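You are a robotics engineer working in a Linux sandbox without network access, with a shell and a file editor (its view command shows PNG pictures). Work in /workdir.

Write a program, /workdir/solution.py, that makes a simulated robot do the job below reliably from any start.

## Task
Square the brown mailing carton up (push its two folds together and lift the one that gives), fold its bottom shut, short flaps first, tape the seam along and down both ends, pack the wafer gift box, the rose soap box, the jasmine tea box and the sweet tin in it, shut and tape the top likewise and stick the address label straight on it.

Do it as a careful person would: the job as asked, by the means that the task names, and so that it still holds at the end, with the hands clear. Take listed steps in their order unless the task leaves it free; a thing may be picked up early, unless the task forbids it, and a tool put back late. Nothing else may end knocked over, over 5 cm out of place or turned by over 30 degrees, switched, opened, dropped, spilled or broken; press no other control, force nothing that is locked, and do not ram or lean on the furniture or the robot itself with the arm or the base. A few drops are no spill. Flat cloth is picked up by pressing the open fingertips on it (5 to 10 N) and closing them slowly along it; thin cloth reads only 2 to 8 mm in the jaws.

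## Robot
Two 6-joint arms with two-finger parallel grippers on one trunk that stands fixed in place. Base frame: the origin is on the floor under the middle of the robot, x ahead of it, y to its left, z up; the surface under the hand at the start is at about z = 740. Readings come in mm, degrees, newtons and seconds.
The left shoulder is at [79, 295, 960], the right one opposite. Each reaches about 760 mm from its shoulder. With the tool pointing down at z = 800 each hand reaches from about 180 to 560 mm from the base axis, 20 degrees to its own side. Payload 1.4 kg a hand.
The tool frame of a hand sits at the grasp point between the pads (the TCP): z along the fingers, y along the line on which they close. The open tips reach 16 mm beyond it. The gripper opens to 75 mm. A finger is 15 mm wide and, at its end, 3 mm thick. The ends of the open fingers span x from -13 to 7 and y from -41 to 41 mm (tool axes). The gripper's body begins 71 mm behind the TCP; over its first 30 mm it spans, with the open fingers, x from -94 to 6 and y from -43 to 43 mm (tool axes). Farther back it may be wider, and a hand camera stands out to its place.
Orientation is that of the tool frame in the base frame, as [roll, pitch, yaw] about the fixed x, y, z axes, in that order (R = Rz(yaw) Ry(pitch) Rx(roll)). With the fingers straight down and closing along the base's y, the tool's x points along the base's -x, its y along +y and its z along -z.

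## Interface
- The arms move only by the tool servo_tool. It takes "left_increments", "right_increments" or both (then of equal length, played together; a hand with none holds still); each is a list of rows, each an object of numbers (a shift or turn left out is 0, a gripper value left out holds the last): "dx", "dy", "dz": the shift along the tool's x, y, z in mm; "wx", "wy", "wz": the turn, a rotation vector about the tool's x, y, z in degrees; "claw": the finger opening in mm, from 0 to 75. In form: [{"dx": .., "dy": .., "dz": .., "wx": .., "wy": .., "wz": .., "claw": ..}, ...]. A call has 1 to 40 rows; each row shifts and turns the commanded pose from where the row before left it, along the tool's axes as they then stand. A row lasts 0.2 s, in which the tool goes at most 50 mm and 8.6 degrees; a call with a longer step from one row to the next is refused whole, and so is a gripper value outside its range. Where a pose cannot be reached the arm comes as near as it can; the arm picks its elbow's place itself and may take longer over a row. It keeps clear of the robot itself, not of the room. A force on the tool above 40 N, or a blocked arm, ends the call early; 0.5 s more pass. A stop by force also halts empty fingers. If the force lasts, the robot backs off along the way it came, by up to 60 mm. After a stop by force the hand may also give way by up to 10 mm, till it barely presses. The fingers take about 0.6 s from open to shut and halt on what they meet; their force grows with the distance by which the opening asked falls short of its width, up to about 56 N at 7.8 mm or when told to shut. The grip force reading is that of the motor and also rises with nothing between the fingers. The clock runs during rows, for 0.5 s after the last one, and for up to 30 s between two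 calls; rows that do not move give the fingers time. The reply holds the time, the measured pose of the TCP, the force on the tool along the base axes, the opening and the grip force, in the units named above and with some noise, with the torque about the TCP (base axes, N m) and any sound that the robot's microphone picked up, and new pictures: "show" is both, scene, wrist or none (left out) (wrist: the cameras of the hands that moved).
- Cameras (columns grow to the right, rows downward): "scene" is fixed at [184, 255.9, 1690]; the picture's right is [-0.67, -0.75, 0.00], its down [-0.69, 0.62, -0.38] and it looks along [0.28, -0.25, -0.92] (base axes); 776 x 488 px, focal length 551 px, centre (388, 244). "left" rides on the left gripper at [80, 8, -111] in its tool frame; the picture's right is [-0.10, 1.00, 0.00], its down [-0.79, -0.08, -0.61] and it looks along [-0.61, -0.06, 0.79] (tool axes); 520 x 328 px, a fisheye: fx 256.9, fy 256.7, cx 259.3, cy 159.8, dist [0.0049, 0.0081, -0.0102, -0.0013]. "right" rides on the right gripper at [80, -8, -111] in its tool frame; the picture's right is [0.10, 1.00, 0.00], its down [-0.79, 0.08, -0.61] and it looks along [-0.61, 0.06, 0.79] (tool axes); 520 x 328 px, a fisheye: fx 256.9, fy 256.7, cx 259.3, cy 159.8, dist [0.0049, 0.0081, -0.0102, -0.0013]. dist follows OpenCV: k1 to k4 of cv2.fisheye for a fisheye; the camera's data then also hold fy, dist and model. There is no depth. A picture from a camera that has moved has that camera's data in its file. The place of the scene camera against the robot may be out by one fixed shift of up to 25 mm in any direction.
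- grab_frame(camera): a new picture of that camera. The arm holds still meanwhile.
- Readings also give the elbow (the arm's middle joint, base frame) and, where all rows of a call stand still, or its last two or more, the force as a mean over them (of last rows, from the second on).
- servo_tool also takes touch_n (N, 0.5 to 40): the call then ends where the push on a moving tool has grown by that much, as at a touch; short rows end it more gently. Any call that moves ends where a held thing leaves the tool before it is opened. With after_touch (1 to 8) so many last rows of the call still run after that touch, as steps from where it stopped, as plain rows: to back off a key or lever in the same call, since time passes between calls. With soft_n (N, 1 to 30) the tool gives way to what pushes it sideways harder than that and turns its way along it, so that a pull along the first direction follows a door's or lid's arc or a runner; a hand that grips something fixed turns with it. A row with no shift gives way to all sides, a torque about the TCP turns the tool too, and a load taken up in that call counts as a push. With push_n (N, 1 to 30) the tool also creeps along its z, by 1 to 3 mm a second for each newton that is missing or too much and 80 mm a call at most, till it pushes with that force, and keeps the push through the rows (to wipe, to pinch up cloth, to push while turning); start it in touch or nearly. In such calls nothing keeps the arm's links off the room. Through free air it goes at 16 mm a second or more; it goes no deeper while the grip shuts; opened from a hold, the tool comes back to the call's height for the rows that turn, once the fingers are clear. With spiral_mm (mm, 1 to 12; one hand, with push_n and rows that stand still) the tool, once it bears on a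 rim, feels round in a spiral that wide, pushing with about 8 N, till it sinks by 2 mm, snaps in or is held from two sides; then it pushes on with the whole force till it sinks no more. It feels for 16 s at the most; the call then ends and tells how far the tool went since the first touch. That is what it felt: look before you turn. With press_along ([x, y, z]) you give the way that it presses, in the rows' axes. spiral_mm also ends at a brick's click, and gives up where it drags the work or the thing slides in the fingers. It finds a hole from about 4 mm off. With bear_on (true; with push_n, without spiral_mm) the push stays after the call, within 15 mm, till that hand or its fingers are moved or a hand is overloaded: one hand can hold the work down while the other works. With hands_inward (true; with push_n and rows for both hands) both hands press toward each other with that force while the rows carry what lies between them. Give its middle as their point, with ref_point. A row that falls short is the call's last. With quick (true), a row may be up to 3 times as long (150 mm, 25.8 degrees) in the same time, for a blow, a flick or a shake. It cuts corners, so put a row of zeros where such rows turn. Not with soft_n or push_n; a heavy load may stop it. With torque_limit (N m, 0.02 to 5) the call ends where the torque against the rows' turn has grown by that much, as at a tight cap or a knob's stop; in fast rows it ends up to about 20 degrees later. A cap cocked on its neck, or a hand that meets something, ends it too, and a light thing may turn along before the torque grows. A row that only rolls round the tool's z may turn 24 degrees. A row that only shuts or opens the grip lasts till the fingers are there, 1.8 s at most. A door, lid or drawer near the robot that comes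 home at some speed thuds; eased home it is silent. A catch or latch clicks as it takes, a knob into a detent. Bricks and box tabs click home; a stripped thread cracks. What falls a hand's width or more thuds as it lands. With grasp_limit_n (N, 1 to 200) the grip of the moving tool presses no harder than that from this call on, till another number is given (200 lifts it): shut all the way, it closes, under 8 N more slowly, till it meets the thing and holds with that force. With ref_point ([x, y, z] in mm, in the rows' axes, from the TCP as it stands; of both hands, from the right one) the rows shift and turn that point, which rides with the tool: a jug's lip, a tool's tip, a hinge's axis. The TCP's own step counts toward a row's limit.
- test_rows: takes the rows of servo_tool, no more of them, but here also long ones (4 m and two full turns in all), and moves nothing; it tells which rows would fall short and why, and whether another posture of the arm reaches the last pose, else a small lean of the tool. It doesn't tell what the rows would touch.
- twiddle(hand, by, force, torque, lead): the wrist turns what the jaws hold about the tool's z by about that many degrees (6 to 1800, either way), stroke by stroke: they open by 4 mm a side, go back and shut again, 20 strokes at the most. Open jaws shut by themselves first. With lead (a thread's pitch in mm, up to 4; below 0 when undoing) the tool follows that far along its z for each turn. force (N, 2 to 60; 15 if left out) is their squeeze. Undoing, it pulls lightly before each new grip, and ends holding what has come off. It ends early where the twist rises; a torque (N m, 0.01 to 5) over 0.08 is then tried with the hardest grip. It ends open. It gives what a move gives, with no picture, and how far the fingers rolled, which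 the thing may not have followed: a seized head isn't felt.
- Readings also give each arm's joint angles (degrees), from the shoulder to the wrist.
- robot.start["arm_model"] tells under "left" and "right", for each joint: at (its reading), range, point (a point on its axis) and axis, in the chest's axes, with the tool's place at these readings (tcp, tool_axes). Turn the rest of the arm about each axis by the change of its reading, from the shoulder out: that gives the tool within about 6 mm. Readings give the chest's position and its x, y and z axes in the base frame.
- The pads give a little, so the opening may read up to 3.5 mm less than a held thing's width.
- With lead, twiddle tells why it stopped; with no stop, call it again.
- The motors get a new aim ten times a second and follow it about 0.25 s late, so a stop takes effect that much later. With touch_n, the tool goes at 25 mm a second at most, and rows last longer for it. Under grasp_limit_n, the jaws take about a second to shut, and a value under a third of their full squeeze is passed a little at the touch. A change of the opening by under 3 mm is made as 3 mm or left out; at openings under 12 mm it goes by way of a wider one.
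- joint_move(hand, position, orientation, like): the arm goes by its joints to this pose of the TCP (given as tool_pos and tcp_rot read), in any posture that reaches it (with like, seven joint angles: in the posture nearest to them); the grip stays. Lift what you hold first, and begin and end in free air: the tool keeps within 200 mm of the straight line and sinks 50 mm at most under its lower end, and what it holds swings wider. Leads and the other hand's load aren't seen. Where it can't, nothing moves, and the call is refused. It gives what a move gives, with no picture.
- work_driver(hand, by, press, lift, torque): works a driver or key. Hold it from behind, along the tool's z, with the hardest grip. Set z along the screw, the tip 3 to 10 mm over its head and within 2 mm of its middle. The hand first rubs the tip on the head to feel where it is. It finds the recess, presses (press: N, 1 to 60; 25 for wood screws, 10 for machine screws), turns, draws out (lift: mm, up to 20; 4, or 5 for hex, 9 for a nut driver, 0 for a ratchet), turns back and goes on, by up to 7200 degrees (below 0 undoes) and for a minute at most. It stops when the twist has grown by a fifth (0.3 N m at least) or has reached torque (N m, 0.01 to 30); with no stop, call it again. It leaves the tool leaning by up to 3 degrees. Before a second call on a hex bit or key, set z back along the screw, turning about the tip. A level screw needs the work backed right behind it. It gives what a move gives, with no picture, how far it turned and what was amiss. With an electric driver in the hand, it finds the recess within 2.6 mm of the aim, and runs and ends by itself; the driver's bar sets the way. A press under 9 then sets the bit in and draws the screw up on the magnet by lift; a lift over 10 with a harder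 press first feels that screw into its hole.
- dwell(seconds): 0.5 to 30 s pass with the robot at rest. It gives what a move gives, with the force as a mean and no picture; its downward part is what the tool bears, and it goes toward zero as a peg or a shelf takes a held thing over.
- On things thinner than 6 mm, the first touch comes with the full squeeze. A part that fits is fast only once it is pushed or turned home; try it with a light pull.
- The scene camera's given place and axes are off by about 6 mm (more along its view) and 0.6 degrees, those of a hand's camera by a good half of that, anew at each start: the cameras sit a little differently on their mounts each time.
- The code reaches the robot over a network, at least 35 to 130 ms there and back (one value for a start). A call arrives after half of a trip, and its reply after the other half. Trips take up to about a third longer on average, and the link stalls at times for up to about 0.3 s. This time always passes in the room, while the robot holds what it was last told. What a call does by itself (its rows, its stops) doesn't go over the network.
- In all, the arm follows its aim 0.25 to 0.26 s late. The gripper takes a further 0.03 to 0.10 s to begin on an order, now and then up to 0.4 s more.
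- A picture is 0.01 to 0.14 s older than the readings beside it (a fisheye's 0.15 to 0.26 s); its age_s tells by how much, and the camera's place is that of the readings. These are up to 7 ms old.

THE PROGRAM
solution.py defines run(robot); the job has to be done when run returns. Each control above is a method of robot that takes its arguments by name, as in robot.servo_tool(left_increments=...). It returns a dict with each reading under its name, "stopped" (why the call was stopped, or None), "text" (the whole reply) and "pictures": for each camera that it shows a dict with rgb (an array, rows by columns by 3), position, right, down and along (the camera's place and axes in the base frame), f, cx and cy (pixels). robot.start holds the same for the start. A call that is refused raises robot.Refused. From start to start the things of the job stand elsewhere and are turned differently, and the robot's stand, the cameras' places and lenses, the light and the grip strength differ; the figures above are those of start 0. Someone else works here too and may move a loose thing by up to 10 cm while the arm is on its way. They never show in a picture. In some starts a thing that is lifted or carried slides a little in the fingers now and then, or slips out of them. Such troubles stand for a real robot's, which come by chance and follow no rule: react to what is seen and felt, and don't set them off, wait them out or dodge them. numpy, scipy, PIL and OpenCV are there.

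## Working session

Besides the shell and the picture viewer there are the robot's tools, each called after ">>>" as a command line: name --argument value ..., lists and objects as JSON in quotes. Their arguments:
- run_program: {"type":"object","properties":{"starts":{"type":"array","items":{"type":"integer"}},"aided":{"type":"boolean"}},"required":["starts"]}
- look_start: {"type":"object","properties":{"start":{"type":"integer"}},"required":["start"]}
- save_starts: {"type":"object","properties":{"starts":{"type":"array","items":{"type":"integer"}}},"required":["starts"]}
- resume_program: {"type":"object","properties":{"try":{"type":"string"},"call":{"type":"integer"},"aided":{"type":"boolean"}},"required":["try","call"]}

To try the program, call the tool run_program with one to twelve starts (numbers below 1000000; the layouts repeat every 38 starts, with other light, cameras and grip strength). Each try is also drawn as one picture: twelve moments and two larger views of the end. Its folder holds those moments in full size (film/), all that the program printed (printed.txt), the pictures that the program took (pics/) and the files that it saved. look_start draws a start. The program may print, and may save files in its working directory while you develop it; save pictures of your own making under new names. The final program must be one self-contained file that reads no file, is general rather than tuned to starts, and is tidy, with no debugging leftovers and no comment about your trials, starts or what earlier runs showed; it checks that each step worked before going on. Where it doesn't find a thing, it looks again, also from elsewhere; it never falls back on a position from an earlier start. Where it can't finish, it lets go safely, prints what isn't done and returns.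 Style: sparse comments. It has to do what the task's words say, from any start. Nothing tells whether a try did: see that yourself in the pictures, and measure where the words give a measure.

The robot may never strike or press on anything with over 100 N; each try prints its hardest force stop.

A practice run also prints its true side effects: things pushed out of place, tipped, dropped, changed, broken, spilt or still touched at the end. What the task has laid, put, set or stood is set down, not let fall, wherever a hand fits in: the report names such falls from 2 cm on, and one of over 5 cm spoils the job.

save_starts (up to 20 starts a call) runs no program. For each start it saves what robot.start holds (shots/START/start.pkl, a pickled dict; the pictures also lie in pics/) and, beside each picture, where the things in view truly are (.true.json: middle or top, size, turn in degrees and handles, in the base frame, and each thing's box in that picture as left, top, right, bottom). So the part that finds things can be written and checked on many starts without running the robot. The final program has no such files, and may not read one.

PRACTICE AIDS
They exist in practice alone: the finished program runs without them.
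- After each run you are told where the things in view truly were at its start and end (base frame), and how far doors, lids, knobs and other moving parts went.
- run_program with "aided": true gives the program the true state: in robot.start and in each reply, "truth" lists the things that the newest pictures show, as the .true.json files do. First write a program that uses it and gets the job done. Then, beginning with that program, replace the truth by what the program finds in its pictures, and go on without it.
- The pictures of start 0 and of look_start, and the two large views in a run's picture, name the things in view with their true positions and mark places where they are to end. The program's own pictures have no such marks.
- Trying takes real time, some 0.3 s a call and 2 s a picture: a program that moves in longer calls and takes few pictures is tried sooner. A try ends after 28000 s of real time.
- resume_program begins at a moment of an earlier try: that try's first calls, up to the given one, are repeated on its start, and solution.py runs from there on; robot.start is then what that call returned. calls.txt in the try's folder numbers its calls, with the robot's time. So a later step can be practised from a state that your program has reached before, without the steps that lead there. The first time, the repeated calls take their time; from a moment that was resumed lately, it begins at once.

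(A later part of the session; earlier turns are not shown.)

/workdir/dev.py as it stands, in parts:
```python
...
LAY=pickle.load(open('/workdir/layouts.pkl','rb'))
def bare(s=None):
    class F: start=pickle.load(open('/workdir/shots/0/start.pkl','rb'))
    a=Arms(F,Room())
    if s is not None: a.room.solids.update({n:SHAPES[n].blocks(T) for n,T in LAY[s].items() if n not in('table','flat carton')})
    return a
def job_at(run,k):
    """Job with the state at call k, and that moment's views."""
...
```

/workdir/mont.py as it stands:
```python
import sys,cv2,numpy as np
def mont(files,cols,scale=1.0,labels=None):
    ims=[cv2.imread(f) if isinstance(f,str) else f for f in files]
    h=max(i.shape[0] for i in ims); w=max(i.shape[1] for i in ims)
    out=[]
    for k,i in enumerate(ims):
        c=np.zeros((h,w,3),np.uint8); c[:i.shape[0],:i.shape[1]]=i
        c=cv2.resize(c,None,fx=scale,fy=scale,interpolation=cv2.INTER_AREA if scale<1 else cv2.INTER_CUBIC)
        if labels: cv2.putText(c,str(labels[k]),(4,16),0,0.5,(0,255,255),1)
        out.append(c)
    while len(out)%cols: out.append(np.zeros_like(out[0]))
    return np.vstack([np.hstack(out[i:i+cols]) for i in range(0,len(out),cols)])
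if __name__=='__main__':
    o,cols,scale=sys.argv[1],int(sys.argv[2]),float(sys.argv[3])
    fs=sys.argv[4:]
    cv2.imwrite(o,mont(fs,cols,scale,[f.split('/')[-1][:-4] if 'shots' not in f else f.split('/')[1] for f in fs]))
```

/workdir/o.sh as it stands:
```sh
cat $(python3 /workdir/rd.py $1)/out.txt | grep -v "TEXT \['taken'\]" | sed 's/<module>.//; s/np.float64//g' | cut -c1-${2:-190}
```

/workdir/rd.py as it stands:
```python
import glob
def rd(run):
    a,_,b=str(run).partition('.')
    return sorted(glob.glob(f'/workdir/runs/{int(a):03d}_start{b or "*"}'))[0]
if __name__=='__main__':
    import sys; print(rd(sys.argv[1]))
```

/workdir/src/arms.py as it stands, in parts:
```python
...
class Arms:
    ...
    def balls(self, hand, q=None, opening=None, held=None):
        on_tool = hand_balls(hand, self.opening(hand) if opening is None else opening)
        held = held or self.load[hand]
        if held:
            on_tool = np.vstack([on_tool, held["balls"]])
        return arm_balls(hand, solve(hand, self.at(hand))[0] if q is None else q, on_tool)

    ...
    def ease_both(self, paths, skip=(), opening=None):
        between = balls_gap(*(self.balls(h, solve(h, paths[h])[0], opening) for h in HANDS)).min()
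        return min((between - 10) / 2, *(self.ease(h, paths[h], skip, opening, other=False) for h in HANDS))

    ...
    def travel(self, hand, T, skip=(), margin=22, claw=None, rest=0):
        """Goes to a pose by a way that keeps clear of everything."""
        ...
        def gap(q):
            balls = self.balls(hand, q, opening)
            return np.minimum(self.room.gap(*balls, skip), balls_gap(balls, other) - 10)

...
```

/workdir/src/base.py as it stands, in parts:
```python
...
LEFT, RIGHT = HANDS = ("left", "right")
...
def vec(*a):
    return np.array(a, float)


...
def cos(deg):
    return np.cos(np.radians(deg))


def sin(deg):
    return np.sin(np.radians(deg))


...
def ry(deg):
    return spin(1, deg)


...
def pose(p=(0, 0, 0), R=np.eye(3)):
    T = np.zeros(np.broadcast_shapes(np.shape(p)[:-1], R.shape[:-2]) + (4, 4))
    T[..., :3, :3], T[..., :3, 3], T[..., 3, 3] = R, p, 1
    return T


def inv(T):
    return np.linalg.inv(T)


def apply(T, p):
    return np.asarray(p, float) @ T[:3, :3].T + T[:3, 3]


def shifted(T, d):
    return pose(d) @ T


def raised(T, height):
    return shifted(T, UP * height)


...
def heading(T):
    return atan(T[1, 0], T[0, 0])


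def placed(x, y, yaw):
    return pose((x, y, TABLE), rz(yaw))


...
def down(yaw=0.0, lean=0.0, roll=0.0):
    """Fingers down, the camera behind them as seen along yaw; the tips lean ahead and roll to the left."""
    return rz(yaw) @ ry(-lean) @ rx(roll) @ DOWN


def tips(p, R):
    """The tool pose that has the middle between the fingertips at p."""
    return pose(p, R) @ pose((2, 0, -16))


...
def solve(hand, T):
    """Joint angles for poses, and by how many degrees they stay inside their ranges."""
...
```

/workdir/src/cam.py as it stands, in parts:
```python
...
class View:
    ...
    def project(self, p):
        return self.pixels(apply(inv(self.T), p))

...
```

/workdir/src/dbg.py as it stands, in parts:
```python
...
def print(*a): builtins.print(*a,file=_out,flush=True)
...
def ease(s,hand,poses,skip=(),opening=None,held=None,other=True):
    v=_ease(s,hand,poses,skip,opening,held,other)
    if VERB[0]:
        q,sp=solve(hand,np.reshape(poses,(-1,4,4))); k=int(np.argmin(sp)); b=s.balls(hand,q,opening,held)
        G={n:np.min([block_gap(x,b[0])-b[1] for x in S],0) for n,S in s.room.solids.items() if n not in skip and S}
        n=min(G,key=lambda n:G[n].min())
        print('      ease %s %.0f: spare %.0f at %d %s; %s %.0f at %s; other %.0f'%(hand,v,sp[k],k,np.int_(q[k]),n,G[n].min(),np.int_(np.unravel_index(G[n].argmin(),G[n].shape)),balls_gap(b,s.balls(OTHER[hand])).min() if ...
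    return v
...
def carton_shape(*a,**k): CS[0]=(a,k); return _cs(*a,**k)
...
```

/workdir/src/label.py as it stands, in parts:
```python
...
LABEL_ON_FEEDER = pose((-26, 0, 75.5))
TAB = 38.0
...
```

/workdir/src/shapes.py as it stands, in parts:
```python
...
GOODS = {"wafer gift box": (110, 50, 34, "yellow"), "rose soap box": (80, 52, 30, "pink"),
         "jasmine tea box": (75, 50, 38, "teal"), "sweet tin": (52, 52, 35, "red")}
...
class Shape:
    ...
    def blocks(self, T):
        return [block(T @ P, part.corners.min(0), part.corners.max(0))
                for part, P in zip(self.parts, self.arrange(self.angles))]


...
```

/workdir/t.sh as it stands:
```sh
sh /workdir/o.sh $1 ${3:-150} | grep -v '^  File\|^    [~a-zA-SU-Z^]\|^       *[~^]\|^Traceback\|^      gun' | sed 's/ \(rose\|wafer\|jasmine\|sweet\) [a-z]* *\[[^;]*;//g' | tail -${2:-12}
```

```bash
cd /workdir && sh t.sh 57.1 999 200 | grep -E "^#(279|280|290|291|30[1-4]) "; python3 - <<'E'
from dev import *
j,v=job_at('57.1',302); a=j.arms; S=j.eyes.places['carton']
j2,_=job_at('57.1',303)
print(heading(S))
def go(h,p,**k):
    for T in p:
        b=a.balls(h,solve(h,T)[0],75); print(np.int_(apply(inv(S)@T,(0,0,16))),int(j.room.gap(*b,('table',))),end=' | ')
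    raise SystemExit
a.go=go; a.travel(RIGHT,j2.arms.aim[RIGHT],claw=0)
E
```

```text
#279 carry/travel l t 507.3 [493  42 893] e [-2 -3 -1] F [-4.8  0.9 -0.6] op 31.9
#280 carry/travel r t 509.7 [ 348 -138  904] e [-5 -1  8] F [ 1.3 -0.6 -0.9] op 38.9
#290 carry/travel l t 527.5 [355  44 895] e [-3 -5 -1] F [ 2.9 -1.7 -0.1] op 27.1
#291 carry/travel r t 530.1 [ 436 -156  892] e [-4  1 -2] F [ 2.9 -0.7 -0.1] op 35.9
#301 carry/travel l t 546.7 [499  58 892] e [-1 -6 -2] F [ 6.4 -0.4  0.2] op 0.0
#302 carry/travel r t 549.8 [ 335 -158  922] e [14  2 26] F [ 0.3 -1.8  4.2] op 34.0
#303 carry/travel r t 550.6 [ 334 -158  923] e [12  2 27] F [ 4.1 -2.6 11. ] op 25.2
#304 turn/carry l t 551.8 [498  58 826] e [-2 -6  2] F [1.1 0.5 1.7] op 0.0
#304 turn/carry r t 551.8 [ 356 -139  905] e [34 21 79] F [-1.3 -2.8 25.1] op 18.1
129.76184395879764
[-17 142 101] -2 | [-10 154  68] 7 | [-21 132  73] -8 | 
```

```bash
cd /workdir; cat > /tmp/l.py <<'E'
from dev import *
def lg(tilt,slant,cam,bend=None,opening=0):
    bend = tilt if bend is None else bend
    edge = vec(-TAB / 2 - TAB * cos(bend), 0, TAB * sin(bend))
    return pose(edge, ry(tilt - 90)) @ tips((opening / 2, 0, -19), down(90*cam, slant))
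opts=list(product((1,-1),(-45,-30,0,30,45,60),(45,55,65)))
R=np.zeros((38,len(opts)))
for s in range(38):
    a=bare(s); L=LAY[s]['feeder']@LABEL_ON_FEEDER
    for n in GOODS: a.room.solids.pop(n,None)
    a.room.solids['carton']=carton_shape('top',(90,)*4).blocks(placed(*{3:(420,-80),20:(380,-200),12:(440,-70)}.get(s,(410,-50)),20))
    for i,(cam,slant,tilt) in enumerate(opts):
        w=min(1.1*tilt,75); u=lg(tilt,slant,cam,0,w)
        R[s,i]=min(a.ease(LEFT,L@np.array([shifted(u,(-18,0,0)),u]),('feeder',),w,other=False),a.ease(LEFT,L@np.array([lg(tilt,slant,cam),shifted(lg(tilt,slant,cam),(25,0,70))]),('feeder',),0,other=False))
a=bare()
for i,o in enumerate(opts):
    s=''
    if o[2]==45:
        for d in range(-130,131,20):
            L=placed(410,-50,d)@pose((0,0,107)); T=L@lg(45,o[1],o[0])
            e=a.ease(LEFT,[T,raised(T,100)],other=False,opening=0)
            e2=max(a.ease_both({LEFT:T[None],RIGHT:tips(apply(L,(22,0,0)),down(y,8,30))[None]},(),5) for y in(20,))
            s+=' %d:%d'%(d,min(e,e2)) if min(e,e2)>3 else ''
    print(o,(R[:,i]>2).sum(),s)
for s in range(38):
    if R[s].max()<8: print(s,opts[R[s].argmax()],R[s].max().round(),np.int_(LAY[s]['feeder'][:2,3]),int(heading(LAY[s]['feeder'])))
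for c in (1,-1): print(c,[s for s in range(38) if max(R[s,i] for i,o in enumerate(opts) if o[0]==c)<2])
E
python3 - < /tmp/l.py
```

```text
(1, -45, 45) 25  -50:16 -30:16 -10:8
(1, -45, 55) 27 
(1, -45, 65) 27 
(1, -30, 45) 23  -70:17 -50:17 -30:17 -10:5
(1, -30, 55) 26 
(1, -30, 65) 30 
(1, 0, 45) 15  -110:3 -90:17 -70:17 -50:17 -30:15
(1, 0, 55) 23 
(1, 0, 65) 28 
(1, 30, 45) 9  -130:14 -110:17 -90:17 -70:17 -50:17
(1, 30, 55) 13 
(1, 30, 65) 15 
(1, 45, 45) 5  -130:14 -110:17 -90:17 -70:16 -50:15
(1, 45, 55) 5 
(1, 45, 65) 6 
(1, 60, 45) 3  -130:14 -110:16 -90:16 -70:16
(1, 60, 55) 3 
(1, 60, 65) 4 
(-1, -45, 45) 15  -70:10 -50:9 -30:11
(-1, -45, 55) 18 
(-1, -45, 65) 23 
(-1, -30, 45) 18  -70:15 -50:17 -30:13
(-1, -30, 55) 28 
(-1, -30, 65) 29 
(-1, 0, 45) 16  -70:3 -50:17 -30:17 -10:10
(-1, 0, 55) 24 
(-1, 0, 65) 27 
(-1, 30, 45) 9  -50:10 -30:17 -10:17 10:14
(-1, 30, 55) 16 
(-1, 30, 65) 20 
(-1, 45, 45) 4  -30:16 -10:16 10:15 30:6
(-1, 45, 55) 9 
(-1, 45, 65) 11 
(-1, 60, 45) 4  -30:16 -10:16 10:15 30:13
(-1, 60, 55) 6 
(-1, 60, 65) 7 
2 (-1, -45, 65) -3.0 [305 269] 3
16 (1, -45, 65) -1.0 [310 262] -2
22 (-1, -45, 65) -1.0 [304 294] 7
24 (-1, -45, 65) -1.0 [309 282] 2
34 (-1, -30, 65) 4.0 [301 285] 23
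37 (-1, -45, 65) -18.0 [268 282] 8
1 [2, 13, 14, 16, 22, 24, 34, 37]
-1 [2, 3, 16, 22, 24, 37]
```

```bash
cd /workdir && python3 - <<'E'
from dev import *
j,v=job_at('51',30); w=v['right']
im=np.uint8(np.clip(w.rgb[...,::-1],0,1)**.5*255); im=cv2.resize(im,None,fx=1.8,fy=1.8)
for z,c in ((893,(0,255,0)),(872,(255,0,255)),(740,(255,255,0))):
    for y in range(150,391,20):
        p=w.project(vec(175,y,z))*1.8; cv2.circle(im,(int(p[0]),int(p[1])),2,c,-1)
    for x in range(-50,175,25):
        p=w.project(vec(x,390,z))*1.8; cv2.circle(im,(int(p[0]),int(p[1])),2,c,-1)
print(w.T[:3,3]); cv2.imwrite('v/a.png',im[::-1,::-1])
E
```

```text
[341.6 -21.1 815.8]
```

View /workdir/v/a.png

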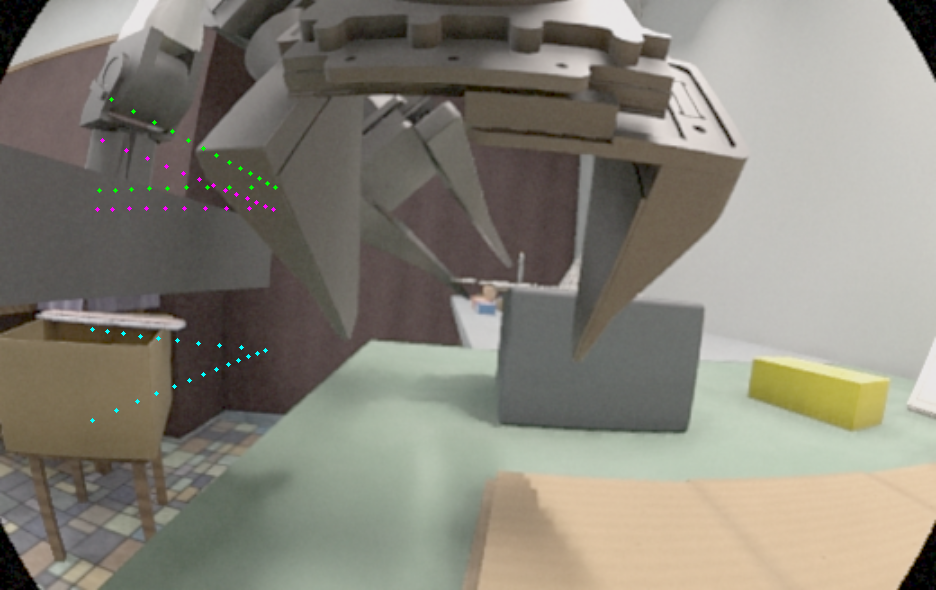

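```bash
cd /workdir; cat order.txt; wc -l src/*.py; cat src/base.py src/cam.py src/room.py src/arms.py
```

```text
base cam room arms shapes eyes bench carton tape pack label job  158 src/arms.py
  206 src/base.py
  143 src/bench.py
  210 src/cam.py
  377 src/carton.py
  101 src/dbg.py
  157 src/eyes.py
   36 src/job.py
   95 src/label.py
   98 src/pack.py
   96 src/room.py
  101 src/shapes.py
  137 src/tape.py
   51 src/truth.py
    1 src/x.py
 1967 total
"""Makes up a mailing carton, packs it, tapes it and labels it."""
from itertools import product

import cv2
import numpy as np
from scipy import ndimage
from scipy.optimize import least_squares
from scipy.sparse.csgraph import dijkstra
from scipy.spatial.transform import Rotation

LEFT, RIGHT = HANDS = ("left", "right")
OTHER = {LEFT: RIGHT, RIGHT: LEFT}
SIDE = {LEFT: 1.0, RIGHT: -1.0}
UP = np.array([0.0, 0.0, 1.0])
DOWN = np.diag([-1.0, 1.0, -1.0])
TABLE = 740.0


class Trouble(Exception):
    """A step did not work out."""


class Slipped(Trouble):
    """The held thing left the fingers."""


# ---------------------------------------------------------------- geometry

def vec(*a):
    return np.array(a, float)


def norm(v):
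    return np.linalg.norm(v, axis=-1)


def unit(v):
    v = np.asarray(v, float)
    return v / np.maximum(norm(v), 1e-12)[..., None]


def cos(deg):
    return np.cos(np.radians(deg))


def sin(deg):
    return np.sin(np.radians(deg))


def atan(y, x):
    return np.degrees(np.arctan2(y, x))


def wrap(a, period=360.0):
    return (a + period / 2) % period - period / 2


def spin(axis, deg):
    i, j = (axis + 1) % 3, (axis + 2) % 3
    R = np.zeros(np.shape(deg) + (3, 3))
    R[..., axis, axis] = 1
    R[..., i, i] = R[..., j, j] = cos(deg)
    R[..., j, i] = sin(deg)
    R[..., i, j] = -R[..., j, i]
    return R


def rx(deg):
    return spin(0, deg)


def ry(deg):
    return spin(1, deg)


def rz(deg):
    return spin(2, deg)


def turned(w):
    return Rotation.from_rotvec(np.radians(w)).as_matrix()


def rotvec(R):
    return np.degrees(Rotation.from_matrix(R).as_rotvec())


def pose(p=(0, 0, 0), R=np.eye(3)):
    T = np.zeros(np.broadcast_shapes(np.shape(p)[:-1], R.shape[:-2]) + (4, 4))
    T[..., :3, :3], T[..., :3, 3], T[..., 3, 3] = R, p, 1
    return T


def inv(T):
    return np.linalg.inv(T)


def apply(T, p):
    return np.asarray(p, float) @ T[:3, :3].T + T[:3, 3]


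def shifted(T, d):
    return pose(d) @ T


def raised(T, height):
    return shifted(T, UP * height)


def about(p, R):
    return pose(p, R) @ pose(-np.asarray(p, float))


def heading(T):
    return atan(T[1, 0], T[0, 0])


def placed(x, y, yaw):
    return pose((x, y, TABLE), rz(yaw))


def blend(A, B, s):
    s = np.asarray(s, float)[..., None]
    return pose(A[:3, 3] * (1 - s) + B[:3, 3] * s, A[:3, :3] @ turned(rotvec(A[:3, :3].T @ B[:3, :3]) * s))


def apart(A, B):
    return norm(A[:3, 3] - B[:3, 3]), norm(rotvec(A[:3, :3].T @ B[:3, :3]))


def axes(z, x):
    """Tool axes with the fingers along z and the camera's side as near to x as may be."""
    z = unit(z)
    x = unit(np.asarray(x, float) - z * np.dot(x, z))
    return np.column_stack([x, np.cross(z, x), z])


def down(yaw=0.0, lean=0.0, roll=0.0):
    """Fingers down, the camera behind them as seen along yaw; the tips lean ahead and roll to the left."""
    return rz(yaw) @ ry(-lean) @ rx(roll) @ DOWN


def tips(p, R):
    """The tool pose that has the middle between the fingertips at p."""
    return pose(p, R) @ pose((2, 0, -16))


# ---------------------------------------------------------------- arm model

UPPER, FORE, WRIST = 264.0, float(np.hypot(245, 60)), 74.0
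FORE_BEND = atan(60, 245)
TOOL = vec(44, 0, 166.3)
Q_LOW = vec(-147, -87, 22, -87, 3, -116)
Q_HIGH = vec(147, 117, 174, 87, 177, 116)
STIFFNESS = vec(80, 80, 80, 10, 10, 10) * 1000 * np.pi / 180


def chain(hand, q):
    """Tool pose, and the place and axis of each joint."""
    q1, q2, q3, q4, q5, q6 = np.moveaxis(np.asarray(q, float), -1, 0)
    R1 = rz(q1)
    base = vec(60, 300 * SIDE[hand], 960) + 0 * R1[..., 0]
    shoulder = base + 20 * R1[..., 0]
    elbow = shoulder + UPPER * (R1 @ ry(q2))[..., 2]
    wrist = elbow + FORE * (R1 @ ry(q2 + q3 - FORE_BEND))[..., 2]
    R4 = R1 @ ry(q2 + q3 + q4 - 180)
    cross = wrist - WRIST * R4[..., 2]
    R = R4 @ rx(90 - q5) @ rz(-q6) @ DOWN
    places = np.stack([base, shoulder, elbow, wrist, cross, cross], -2)
    turns = np.stack([R1[..., 2], R1[..., 1], R1[..., 1], R1[..., 1], -R4[..., 0], R[..., 2]], -2)
    return pose(cross + R @ TOOL, R), places, turns


def solve(hand, T):
    """Joint angles for poses, and by how many degrees they stay inside their ranges."""
    T = np.asarray(T)
    R = T[..., :3, :3]
    x, y, z = np.moveaxis(T[..., :3, 3] - R @ TOOL - vec(60, 300 * SIDE[hand], 960), -1, 0)
    q1 = atan(y, x)
    M = rz(-q1) @ R @ DOWN
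    roll = np.degrees(np.arcsin(np.clip(-M[..., 1, 2], -1, 1)))
    pitch = wrap(atan(M[..., 0, 2], M[..., 2, 2]) + 60) - 60
    r, z = np.hypot(x, y) - 20 + WRIST * sin(pitch), z + WRIST * cos(pitch)
    reach = np.hypot(r, z)
    bend = np.degrees(np.arccos(np.clip((reach ** 2 - UPPER ** 2 - FORE ** 2) / (2 * UPPER * FORE), -1, cos(10))))
    q2 = atan(r, z) - atan(FORE * sin(bend), UPPER + FORE * cos(bend))
    q3 = bend + FORE_BEND
    q = np.stack([q1, q2, q3, pitch + 180 - q2 - q3, 90 - roll, -atan(M[..., 1, 0], M[..., 1, 1])], -1)
    return q, np.minimum(np.minimum(q - Q_LOW, Q_HIGH - q).min(-1), (UPPER + FORE - 3 - reach) * 0.7)


def wind_up(hand, q, force, at):
    """How far the soft joints must be led for the tool to exert a force at one of its points."""
    T, places, turns = chain(hand, q)
    point = T[..., :3, 3] + T[..., :3, :3] @ np.asarray(at, float)
    return (turns * np.cross(point[..., None, :] - places, np.asarray(force, float))).sum(-1) / STIFFNESS


def pressing(hand, T, force, at=(-2, 0, 14)):
    q = solve(hand, T)[0]
    return chain(hand, q + wind_up(hand, q, force, at))[0]


def read_pose(reply, hand):
    R = Rotation.from_euler("xyz", reply[hand + "_tcp_rot"], degrees=True).as_matrix()
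    return pose(reply[hand + "_tool_pos"], R)


# ---------------------------------------------------------------- pictures

# Hue and its tolerance in degrees, range of saturation, range of brightness.
COLOURS = {"card": (31, 11, 0.27, 0.85, 0.1, 2), "tape": (29, 11, 0.58, 2, 0.12, 2),
           "table": (115, 38, 0.12, 0.5, 0.12, 2), "red": (5, 11, 0.42, 2, 0.15, 2),
           "yellow": (54, 11, 0.45, 2, 0.15, 2), "pink": (-20, 30, 0.09, 0.5, 0.2, 2),
           "teal": (170, 22, 0.2, 2, 0.1, 2), "white": (0, 999, -1, 0.16, 0.55, 2),
           "paper": (0, 999, -1, 0.19, 0.55, 2), "grey": (0, 999, -1, 0.17, -1, 0.5),
           "dark": (0, 999, -1, 2, -1, 0.33), "black": (0, 999, -1, 2, -1, 0.25)}


class View:
    """A picture with its camera; T takes camera axes (right, down, along) to the base frame."""

    def __init__(self, pic, gain=1.0):
        self.rgb = np.float32(pic["rgb"] * (gain / 255))
        u, _, vt = np.linalg.svd(np.column_stack([pic["right"], pic["down"], pic["along"]]))
        self.T = self.given = pose(pic["position"], u @ vt)
        self.f = vec(pic["f"], pic.get("fy", pic["f"]))
        self.c = vec(pic["cx"], pic["cy"])
        self.k = np.array(pic["dist"], float) if pic.get("model") == "fisheye" else None
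        self.h, self.w = self.rgb.shape[:2]
        self.hsv = cv2.cvtColor(cv2.GaussianBlur(self.rgb, (0, 0), 0.7), cv2.COLOR_RGB2HSV)
        self.clear = np.ones((self.h, self.w), np.float32)
        if self.k is not None:
            self.clear[norm(np.indices((self.w, self.h)).T - self.c) > 272] = 0
        self.maps = {}

    def bent(self, t):
        k, t2 = self.k, t * t
        return t * (1 + t2 * (k[0] + t2 * (k[1] + t2 * (k[2] + t2 * k[3]))))

    def pixels(self, c):
        if self.k is None:
            return c[..., :2] / np.maximum(c[..., 2:], 1e-3) * self.f + self.c
        r = np.maximum(np.hypot(c[..., 0], c[..., 1]), 1e-9)
        t = np.arctan2(r, c[..., 2])
        d = self.bent(np.minimum(t, 1.3)) + np.maximum(t - 1.3, 0)
        return c[..., :2] * (d / r)[..., None] * self.f + self.c

    def project(self, p):
        return self.pixels(apply(inv(self.T), p))

    def rays(self, px):
        n = (np.asarray(px, float) - self.c) / self.f
        if self.k is None:
            return unit(np.concatenate([n, np.ones(n.shape[:-1] + (1,))], -1))
        grid = np.linspace(0, 1.35, 400)
        t = np.interp(norm(n), self.bent(grid), grid)[..., None]
        return np.concatenate([unit(n) * np.sin(t), np.cos(t)], -1)

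    def likeness(self, colour):
        if colour not in self.maps:
            hue, spread, s_low, s_high, v_low, v_high = COLOURS[colour]
            h, s, v = np.moveaxis(self.hsv, -1, 0)
            inside = [(spread - np.abs(wrap(h - hue))) / 6, (s - s_low) / 0.06, (s_high - s) / 0.06,
                      (v - v_low) / 0.06, (v_high - v) / 0.06]
            self.maps[colour] = np.float32(np.clip(np.min(inside, 0) + 0.5, 0, 1))
        return self.maps[colour]

    def hide(self, points):
        hull = cv2.convexHull(np.int32(np.clip(self.project(points), -3000, 3000)))
        cv2.fillConvexPoly(self.clear, hull, 0)

    def hide_part(self, part):
        rays = self.rays(np.indices((self.w // 4, self.h // 4)).T * 4 + 1.5) @ self.T[:3, :3].T
        self.clear *= cv2.resize(np.float32(np.isinf(part.hit(self.T[:3, 3], rays))), (self.w, self.h))

    def hide_balls(self, middles, radii):
        for p, r in zip(apply(inv(self.T), middles), radii):
            if p[2] > 0.3 * norm(p):
                at = np.clip(self.pixels(p), -3000, 3000)
                cv2.circle(self.clear, (int(at[0]), int(at[1])), int(self.f[0] * (r + 5) / max(p[2], r)), 0, -1)

    def evidence(self, colour, points):
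        """From 1 where the points show the colour to -0.5 where they do not; 0 where they are hidden."""
        px = self.project(points)
        return (1.5 * sample(self.likeness(colour), px) - 0.5) * sample(self.clear, px)


def sample(image, px):
    flat = np.float32(np.clip(px, -9, 3000)).reshape(-1, 2)
    padded = np.resize(flat, (len(flat) // 512 + 1, 512, 2))
    values = cv2.remap(image, padded, None, cv2.INTER_LINEAR).reshape((-1,) + image.shape[2:])
    return values[:len(flat)].reshape(px.shape[:-1] + image.shape[2:])


class Prism:
    """A convex part of a thing: an outline in its own x-y plane, drawn out along z."""

    def __init__(self, outline, low, high, colour, rings=(0, 1), uprights=True, only=None):
        outline, n = np.array(outline, float), len(outline)
        ring = [np.c_[outline, np.full(n, z)] for z in (low, high)]
        sides = unit(np.cross(np.roll(ring[0], -1, 0) - ring[0], UP))
        self.colour, self.corners = colour, np.vstack(ring)
        self.normals = np.vstack([sides, -UP, UP])
        self.offsets = np.r_[(sides * ring[0]).sum(1), -low, high]
        edges = [(ring[k][i], ring[k][(i + 1) % n], (i, n + k)) for k in rings for i in only or range(n)]
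        edges += [(ring[0][i], ring[1][i], ((i - 1) % n, i)) for i in range(n * uprights)]
        points = [(a + (b - a) * (i + 0.5) / count, unit(b - a), faces) for a, b, faces in edges
                  for count in [int(norm(b - a) / 8 + 0.3)] for i in range(count)]
        self.points, self.tangents, self.faces = (np.array([p[k] for p in points]) for k in range(3))

    def hit(self, origin, rays):
        """How far the rays, in the part's own axes, go before they enter it."""
        rate, room = rays @ self.normals.T, self.offsets - self.normals @ origin
        t = room / np.where(np.abs(rate) < 1e-9, 1e-9, rate)
        enter, leave = np.where(rate < 0, t, 0).max(-1), np.where(rate >= 0, t, 1e9).min(-1)
        return np.where(enter < leave, enter, np.inf)


def slab(low, high, colour, **edges):
    (a, b, c), (x, y, z) = low, high
    return Prism([(a, b), (x, b), (x, y), (a, y)], c, z, colour, **edges)


def drum(middle, radius, low, high, colour, **edges):
    turn = np.linspace(0, 360, int(radius * 0.6) + 3, endpoint=False)
    return Prism(np.c_[cos(turn), sin(turn)] * radius + middle[:2], low, high, colour, **edges)


def visible_edges(view, parts, poses, others=()):
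    """Points on the edges that the view shows: part, point and tangent in its axes, ray, way out, on the outline."""
    to_camera, found = inv(view.T) @ poses, []
    for i, (part, T) in enumerate(zip(parts, to_camera)):
        if len(part.points):
            front = (part.normals @ inv(T)[:3, 3] > part.offsets)[part.faces].sum(1)
            sharp = part.normals[part.faces].prod(1).sum(1) < 0.5
            k = (front == 1) | (front == 2) & sharp
            p = apply(T, part.points[k])
            out = unit(np.cross(part.tangents[k] @ T[:3, :3].T, p))
            out *= np.where(out @ apply(T, part.corners.mean(0)) > 0, -1, 1)[:, None]
            found.append((np.full(k.sum(), i), part.points[k], part.tangents[k], p, out, front[k] == 1))
    index, points, tangents, p, out, outline = map(np.concatenate, zip(*found))
    beside, keep = unit(unit(p) + out * 1.5 / view.f[0]), p[:, 2] > 0.3 * norm(p)
    colours = np.array([part.colour for part in parts])[index]
    for i, (part, T) in enumerate([*zip(parts, poses), *others]):
        C = inv(T) @ view.T
        depth = np.where(index == i, np.inf, part.hit(C[:3, 3], beside @ C[:3, :3].T))
        keep &= depth > norm(p) + 8
        outline &= np.isinf(depth) | (colours != part.colour)
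    return [a[keep] for a in (index, points, tangents, unit(p), out, outline, colours)]


def find_edges(view, parts, poses, reach, others=()):
    """Looks for the model's edges within reach pixels: by colour from afar, by contrast from near."""
    index, points, tangents, rays, out, outline, colours = visible_edges(view, parts, poses, others)
    step = 0.5 if reach < 4 else 1.0
    s = np.arange(-reach - 3, reach + 3.01, step)
    px = view.pixels(rays[:, None] + out[:, None] * s[:, None] / view.f[0])
    like = np.zeros(px.shape[:2])
    for colour in set(colours):
        like[colours == colour] = sample(view.likeness(colour), px[colours == colour])
    k = int(3 / step)
    clear = ndimage.minimum_filter1d(sample(view.clear, px), 2 * k + 1)[:, k:-k] > 0.9
    s, rows = s[k:-k], np.arange(len(px))
    if reach < 4:
        rgb = sum(sample(view.rgb, view.pixels(rays[:, None] + (out[:, None] * np.r_[s[0] - 1, s[0] - 0.5, s, s[-1] + 0.5, s[-1] + 1][:, None]
                                                                + np.cross(rays, out)[:, None] * a) / view.f[0])) for a in (-1.5, 0, 1.5)) / 3
        change = rgb[:, 4:] - rgb[:, :-4]
        strength = norm(change - 0.6 * change.mean(-1, keepdims=True)) / (rgb.mean((1, 2))[:, None] + 0.1) * 8
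        score = strength * clear * (like[:, 1:1 - 2 * k] > 0.3) * (1 - 0.5 * (s / reach) ** 2)
    else:
        smooth = ndimage.uniform_filter1d(like, 3)
        strength = smooth[:, 1:-5] - smooth[:, 5:-1]
        score = strength * clear * outline[:, None] * (1 - 0.35 * np.abs(s / reach))
    peak = np.clip(score.argmax(1), 1, len(s) - 2)
    peak = np.clip(peak - 1 + np.stack([strength[rows, peak + d] for d in (-1, 0, 1)]).argmax(0), 1, len(s) - 2)
    a, b, c = (strength[rows, peak + d] for d in (-1, 0, 1))
    offset = s[peak] + step * np.clip((a - c) / np.minimum(2 * (a - 2 * b + c), -1e-6), -1, 1)
    good = (score.max(1) > 0.45) & (b >= np.maximum(a, c))
    seen = unit(rays + out * offset[:, None] / view.f[0])
    expected = int((clear[:, len(s) // 2] & (outline | good)).sum())
    return (index[good], points[good], tangents[good], seen[good] * view.f[0]), expected


def edge_errors(edges, to_camera):
    index, points, tangents, seen = edges
    T = to_camera[index]
    p = np.einsum("nij,nj->ni", T[:, :3, :3], points) + T[:, :3, 3]
    return (unit(np.cross(np.einsum("nij,nj->ni", T[:, :3, :3], tangents), p)) * seen).sum(1)


def softened(errors, scale):
    return np.sign(errors) * np.sqrt(np.log1p((errors / scale) ** 2))


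def fit(views, parts, place, start, leeway, reaches=(14, 8, 5, 3, 2), cameras=None, others=()):
    """Varies the numbers that place the parts, and perhaps the cameras, till the edges lie on those in the pictures.
    Gives the numbers, the count of edge points that agree, and their share of those that should show."""
    start, leeway = vec(*start), vec(*leeway)
    u = np.zeros(len(start))
    cameras = cameras or (lambda x: [v.T for v in views])

    def errors(u):
        x = start + u * leeway
        poses = place(x)
        return np.concatenate([edge_errors(e, inv(T) @ poses) for e, T in zip(edges, cameras(x))])

    for reach in reaches:
        poses = place(start + u * leeway)
        edges, expected = zip(*[find_edges(v, parts, poses, reach, others) for v in views])
        u = least_squares(lambda u: np.r_[softened(errors(u), 0.2 + reach / 4), 2 * u], u, max_nfev=4).x
        for v, T in zip(views, cameras(start + u * leeway)):
            v.T = T
    agree = int((np.abs(errors(u)) < max(1.3, reaches[-1] / 2)).sum())
    fit.last = edges, errors(u)
    return start + u * leeway, agree, agree / max(sum(expected), 1)


# ---------------------------------------------------------------- clearance

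def block(T, low, high):
    low, high = vec(*low), vec(*high)
    return T @ pose((low + high) / 2), np.abs(high - low) / 2


def block_gap(solid, points):
    d = np.abs(apply(inv(solid[0]), points)) - solid[1]
    return norm(np.maximum(d, 0)) + np.minimum(d.max(-1), 0)


def hand_balls(hand, opening):
    h, c = opening / 2, 8 * SIDE[hand]
    half = vec((-2, h + 2, 11, 5), (-5, h + 2, 0, 7), (-2, h + 4, -15, 8), (-22, h + 3, -15, 8), (-5, h + 7, -35, 11),
               (-42, h + 5, -36, 11), (-8, h + 9, -56, 15), (-75, h + 6, -58, 16), (-18, 22, -80, 23), (-72, 22, -80, 23))
    middle = vec((-44, 0, -120, 32), (-44, 0, -175, 36), (20, c, -128, 9), (55, c, -128, 9), (88, c, -123, 19))
    return np.vstack([half, half * vec(1, -1, 1, 1), middle])


def arm_balls(hand, q, on_tool):
    """Middles and radii of balls that cover an arm and what rides on its tool."""
    T, places, turns = chain(hand, q)
    shoulder, elbow, wrist, cross = (places[..., i, :] for i in (1, 2, 3, 4))
    knee = elbow + 55 * np.cross(unit(wrist - elbow), turns[..., 2, :])
    ahead = -turns[..., 4, :]
    links = [(cross + 65 * ahead, 36), (wrist + 45 * ahead, 38), (wrist, 42), (elbow, 55)]
    links += [(wrist + (knee - wrist) * s, 38) for s in (0.2, 0.4, 0.6, 0.8)]
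    links += [(shoulder + (elbow - shoulder) * s, 52) for s in (0.25, 0.5, 0.75)]
    tool = np.einsum("...ij,nj->...ni", T[..., :3, :3], on_tool[:, :3]) + T[..., None, :3, 3]
    return (np.concatenate([tool, np.stack([p for p, _ in links], -2)], -2),
            np.concatenate([on_tool[:, 3], [r for _, r in links]]))


class Room:
    """What the arms must keep clear of."""

    def __init__(self):
        self.solids = {"table": [block(pose(), (100, -1200, 500), (1500, 1200, TABLE))],
                       "robot": [block(pose(), (-300, -395, 700), (178, 395, 895)),
                                 block(pose(), (-300, -170, 700), (0, 170, 1800))]}

    def gap(self, points, radii, skip=()):
        least = np.full(points.shape[:-2], 1e3)
        for name, solids in self.solids.items():
            if name not in skip:
                for solid in solids:
                    least = np.minimum(least, (block_gap(solid, points) - radii).min(-1))
        return least


def balls_gap(a, b):
    d = norm(a[0][..., :, None, :] - b[0][..., None, :, :]) - a[1][:, None] - b[1]
    return d.min((-1, -2))


def find_route(start, goal, gap, margin):
    """Joint waypoints from start to goal that keep the margin as well as the two ends allow."""
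    scale = vec(7, 7, 6, 4.5, 3.5, 2.5)
    ends = np.array([start, goal])
    given = gap(ends) - 2

    def free(q):
        needed = (given + 0.12 * norm((q[:, None] - ends) * scale)).min(1)
        return gap(q) >= np.minimum(needed, margin)

    def linked(a, b):
        return free(np.linspace(a, b, int(norm((a - b) * scale) / 14) + 3)).all()

    if linked(start, goal):
        return [start, goal]
    rng = np.random.default_rng(0)
    for spread in (22, 35, 55):
        along = np.clip(rng.uniform(-0.3, 1.3, (500, 1)), 0, 1)
        q = start + (goal - start) * along + rng.normal(size=(500, 6)) * rng.uniform(0.15, 1, (500, 1)) * spread
        q = np.clip(q, Q_LOW + 4, Q_HIGH - 4)
        nodes = np.vstack([ends, q[free(q)][:200]])
        cost = norm((nodes[:, None] - nodes) * scale) + 15
        checked = set()
        for _ in range(500):
            length, before = dijkstra(cost, indices=0, return_predecessors=True)
            if not np.isfinite(length[1]):
                break
            way = [1]
            while way[0]:
                way.insert(0, before[way[0]])
            for i, j in zip(way, way[1:]):
                if (i, j) not in checked and not linked(nodes[i], nodes[j]):
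                    cost[i, j] = cost[j, i] = 0
                    break
                checked.add((i, j))
            else:
                return list(nodes[way])
    return None


# ---------------------------------------------------------------- moving

class Arms:
    """Turns poses into servo rows, and keeps track of what each hand was told and holds."""

    def __init__(self, robot, room):
        self.robot, self.room, self.reading = robot, room, robot.start
        self.flaws = dict.fromkeys(HANDS, (pose(), np.zeros(6)))
        self.aim = {h: self.at(h) for h in HANDS}
        self.sent = {h: read_pose(self.reading, h) for h in HANDS}
        self.load = dict.fromkeys(HANDS)

    def zero_errors(self, hand, q):
        return self.flaws[hand][1] + wind_up(hand, q, -0.9 * UP, (-40, 0, -120))

    def truly(self, hand, motors):
        return self.flaws[hand][0] @ chain(hand, motors + self.zero_errors(hand, motors))[0]

    def motors(self, hand, T):
        """The motor angles that truly give these poses, and the degrees that they have to spare."""
        q, spare = solve(hand, inv(self.flaws[hand][0]) @ T)
        q = q - self.zero_errors(hand, q)
        return q, np.minimum(spare, np.minimum(q - Q_LOW, Q_HIGH - q).min(-1))

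    def at(self, hand, reading=None):
        return self.truly(hand, solve(hand, read_pose(reading or self.reading, hand))[0])

    def opening(self, hand):
        return self.reading[hand + "_opening"]

    def force(self, hand):
        return vec(*(self.reading.get(hand + "_mean force") or self.reading[hand + "_contact_force"]))

    def balls(self, hand, q=None, opening=None, held=None):
        on_tool = hand_balls(hand, self.opening(hand) if opening is None else opening)
        held = held or self.load[hand]
        if held:
            on_tool = np.vstack([on_tool, held["balls"]])
        return arm_balls(hand, solve(hand, self.at(hand))[0] if q is None else q, on_tool)

    def ease(self, hand, poses, skip=(), opening=None, held=None, other=True):
        """How comfortably a hand can take these poses: spare degrees, or half the spare millimetres."""
        poses = np.reshape(poses, (-1, 4, 4))
        spare = self.motors(hand, poses)[1]
        if spare.min() < -15:
            return spare.min() - 50
        balls = self.balls(hand, solve(hand, poses)[0], opening, held)
        gap = self.room.gap(*balls, skip).min()
        if other:
            gap = min(gap, balls_gap(balls, self.balls(OTHER[hand])).min() - 10)
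        return min(spare.min(), gap / 2)

    def ease_both(self, paths, skip=(), opening=None):
        between = balls_gap(*(self.balls(h, solve(h, paths[h])[0], opening) for h in HANDS)).min()
        return min((between - 10) / 2, *(self.ease(h, paths[h], skip, opening, other=False) for h in HANDS))

    def command(self, hand, T):
        q = self.motors(hand, T)[0]
        if self.load[hand]:
            q = q + wind_up(hand, q, UP * self.load[hand]["weight"], self.load[hand]["middle"])
        return chain(hand, np.clip(q, Q_LOW, Q_HIGH))[0]

    def move(self, paths, speed=200, claw=None, rest=0, turn=40, **options):
        """Leads the hands together through their waypoints, at speed mm and turn degrees a second."""
        paths = {h: np.reshape(p, (-1, 4, 4)) for h, p in paths.items()}
        track = {h: [self.sent[h]] for h in paths}
        for k in range(max(map(len, paths.values()))):
            goal = {h: self.command(h, p[min(k, len(p) - 1)]) for h, p in paths.items()}
            steps = [np.divide(apart(track[h][-1], goal[h]), (speed * 0.2, turn * 0.2)) for h in paths]
            n = max(1, int(np.ceil(np.max(steps))))
            for h in paths:
                track[h] += list(blend(track[h][-1], goal[h], np.arange(1, n + 1) / n))
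        for h in paths:
            track[h] += track[h][-1:] * rest
            self.aim[h] = paths[h][-1]
        claw = claw if isinstance(claw, dict) else dict.fromkeys(paths, claw)
        for first in range(0, len(track[h]) - 1, 40):
            if not self.send({h: t[first:first + 41] for h, t in track.items()}, claw, options):
                return False
        return True

    def send(self, track, claw, options):
        rows = {}
        for h, poses in track.items():
            steps = inv(np.array(poses[:-1])) @ np.array(poses[1:])
            values = np.hstack([steps[:, :3, 3], rotvec(steps[:, :3, :3])]).tolist()
            grip = {} if claw.get(h) is None else {"claw": float(claw[h])}
            rows[h + "_increments"] = [dict(zip(("dx", "dy", "dz", "wx", "wy", "wz"), v), **grip) for v in values]
        self.reading = reply = self.robot.servo_tool(**rows, **options)
        if not reply["stopped"] and "out of reach" not in reply["text"]:
            self.sent.update({h: poses[-1] for h, poses in track.items()})
            return True
        for h in track:
            self.sent[h], self.aim[h] = read_pose(reply, h), self.at(h)
        if "touch_n" in options and "touch" in (reply["stopped"] or ""):
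            return False
        for h in HANDS:
            if self.load[h] and self.opening(h) < self.load[h]["width"] / 3:
                self.load[h] = None
                raise Slipped("something slipped out of the %s hand" % h)
        raise Trouble(reply["stopped"] or "a pose was out of reach")

    def go(self, hand, path, **options):
        return self.move({hand: path}, **options)

    def grip(self, hand, opening, **options):
        self.go(hand, self.aim[hand], claw=opening, **options)
        return self.opening(hand)

    def settle(self, hand, T, within=1.5):
        """Goes to a pose and works off what friction leaves of the way."""
        self.go(hand, T, speed=100, rest=1)
        for _ in range(2):
            miss = T[:3, 3] - self.at(hand)[:3, 3]
            if norm(miss) > within:
                self.go(hand, shifted(self.aim[hand], np.clip(miss, -8, 8)), rest=1)

    def travel(self, hand, T, skip=(), margin=22, claw=None, rest=0):
        """Goes to a pose by a way that keeps clear of everything."""
        start, goal = solve(hand, self.aim[hand])[0], solve(hand, T)[0]
        if self.motors(hand, T)[1] < -4:
            raise Trouble("the %s hand cannot reach its place" % hand)
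        other = self.balls(OTHER[hand])
        opening = max(self.opening(hand), claw or 0)

        def gap(q):
            balls = self.balls(hand, q, opening)
            return np.minimum(self.room.gap(*balls, skip), balls_gap(balls, other) - 10)

        way = find_route(start, goal, gap, margin) or find_route(start, goal, gap, margin / 3)
        if way is None:
            raise Trouble("there is no clear way for the %s hand" % hand)
        fine = chain(hand, np.vstack([np.linspace(a, b, int(np.abs(a - b).max() * 2) + 2)
                                      for a, b in zip(way, way[1:])]))[0]
        steps = inv(fine[:-1]) @ fine[1:]
        pace = (36, 7) if self.load[hand] else (44, 7.6)
        rows = np.cumsum(np.maximum(norm(steps[:, :3, 3]) / pace[0], norm(rotvec(steps[:, :3, :3])) / pace[1]))
        marks = np.searchsorted(rows, np.linspace(0, rows[-1], int(rows[-1]) + 2)[1:-1])
        self.go(hand, [*fine[marks + 1], T], speed=248, turn=42.5, claw=claw, rest=rest)
        read = read_pose(self.reading, hand)
        if not self.load[hand] and np.any(np.greater(apart(read, self.sent[hand]), (12, 5))):
            self.sent[hand] = read
            self.go(hand, T, rest=rest)


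def choose(options, rate, what, enough=6):
    """The first option that rates well enough, or else the best one that will just do."""
    rated = []
    for option in options:
        rated.append((rate(option), option))
        if rated[-1][0] >= enough:
            break
    score, option = max(rated, key=lambda pair: pair[0], default=(-99, None))
    if score < -4:
        raise Trouble("no room or reach to " + what)
    return option
```

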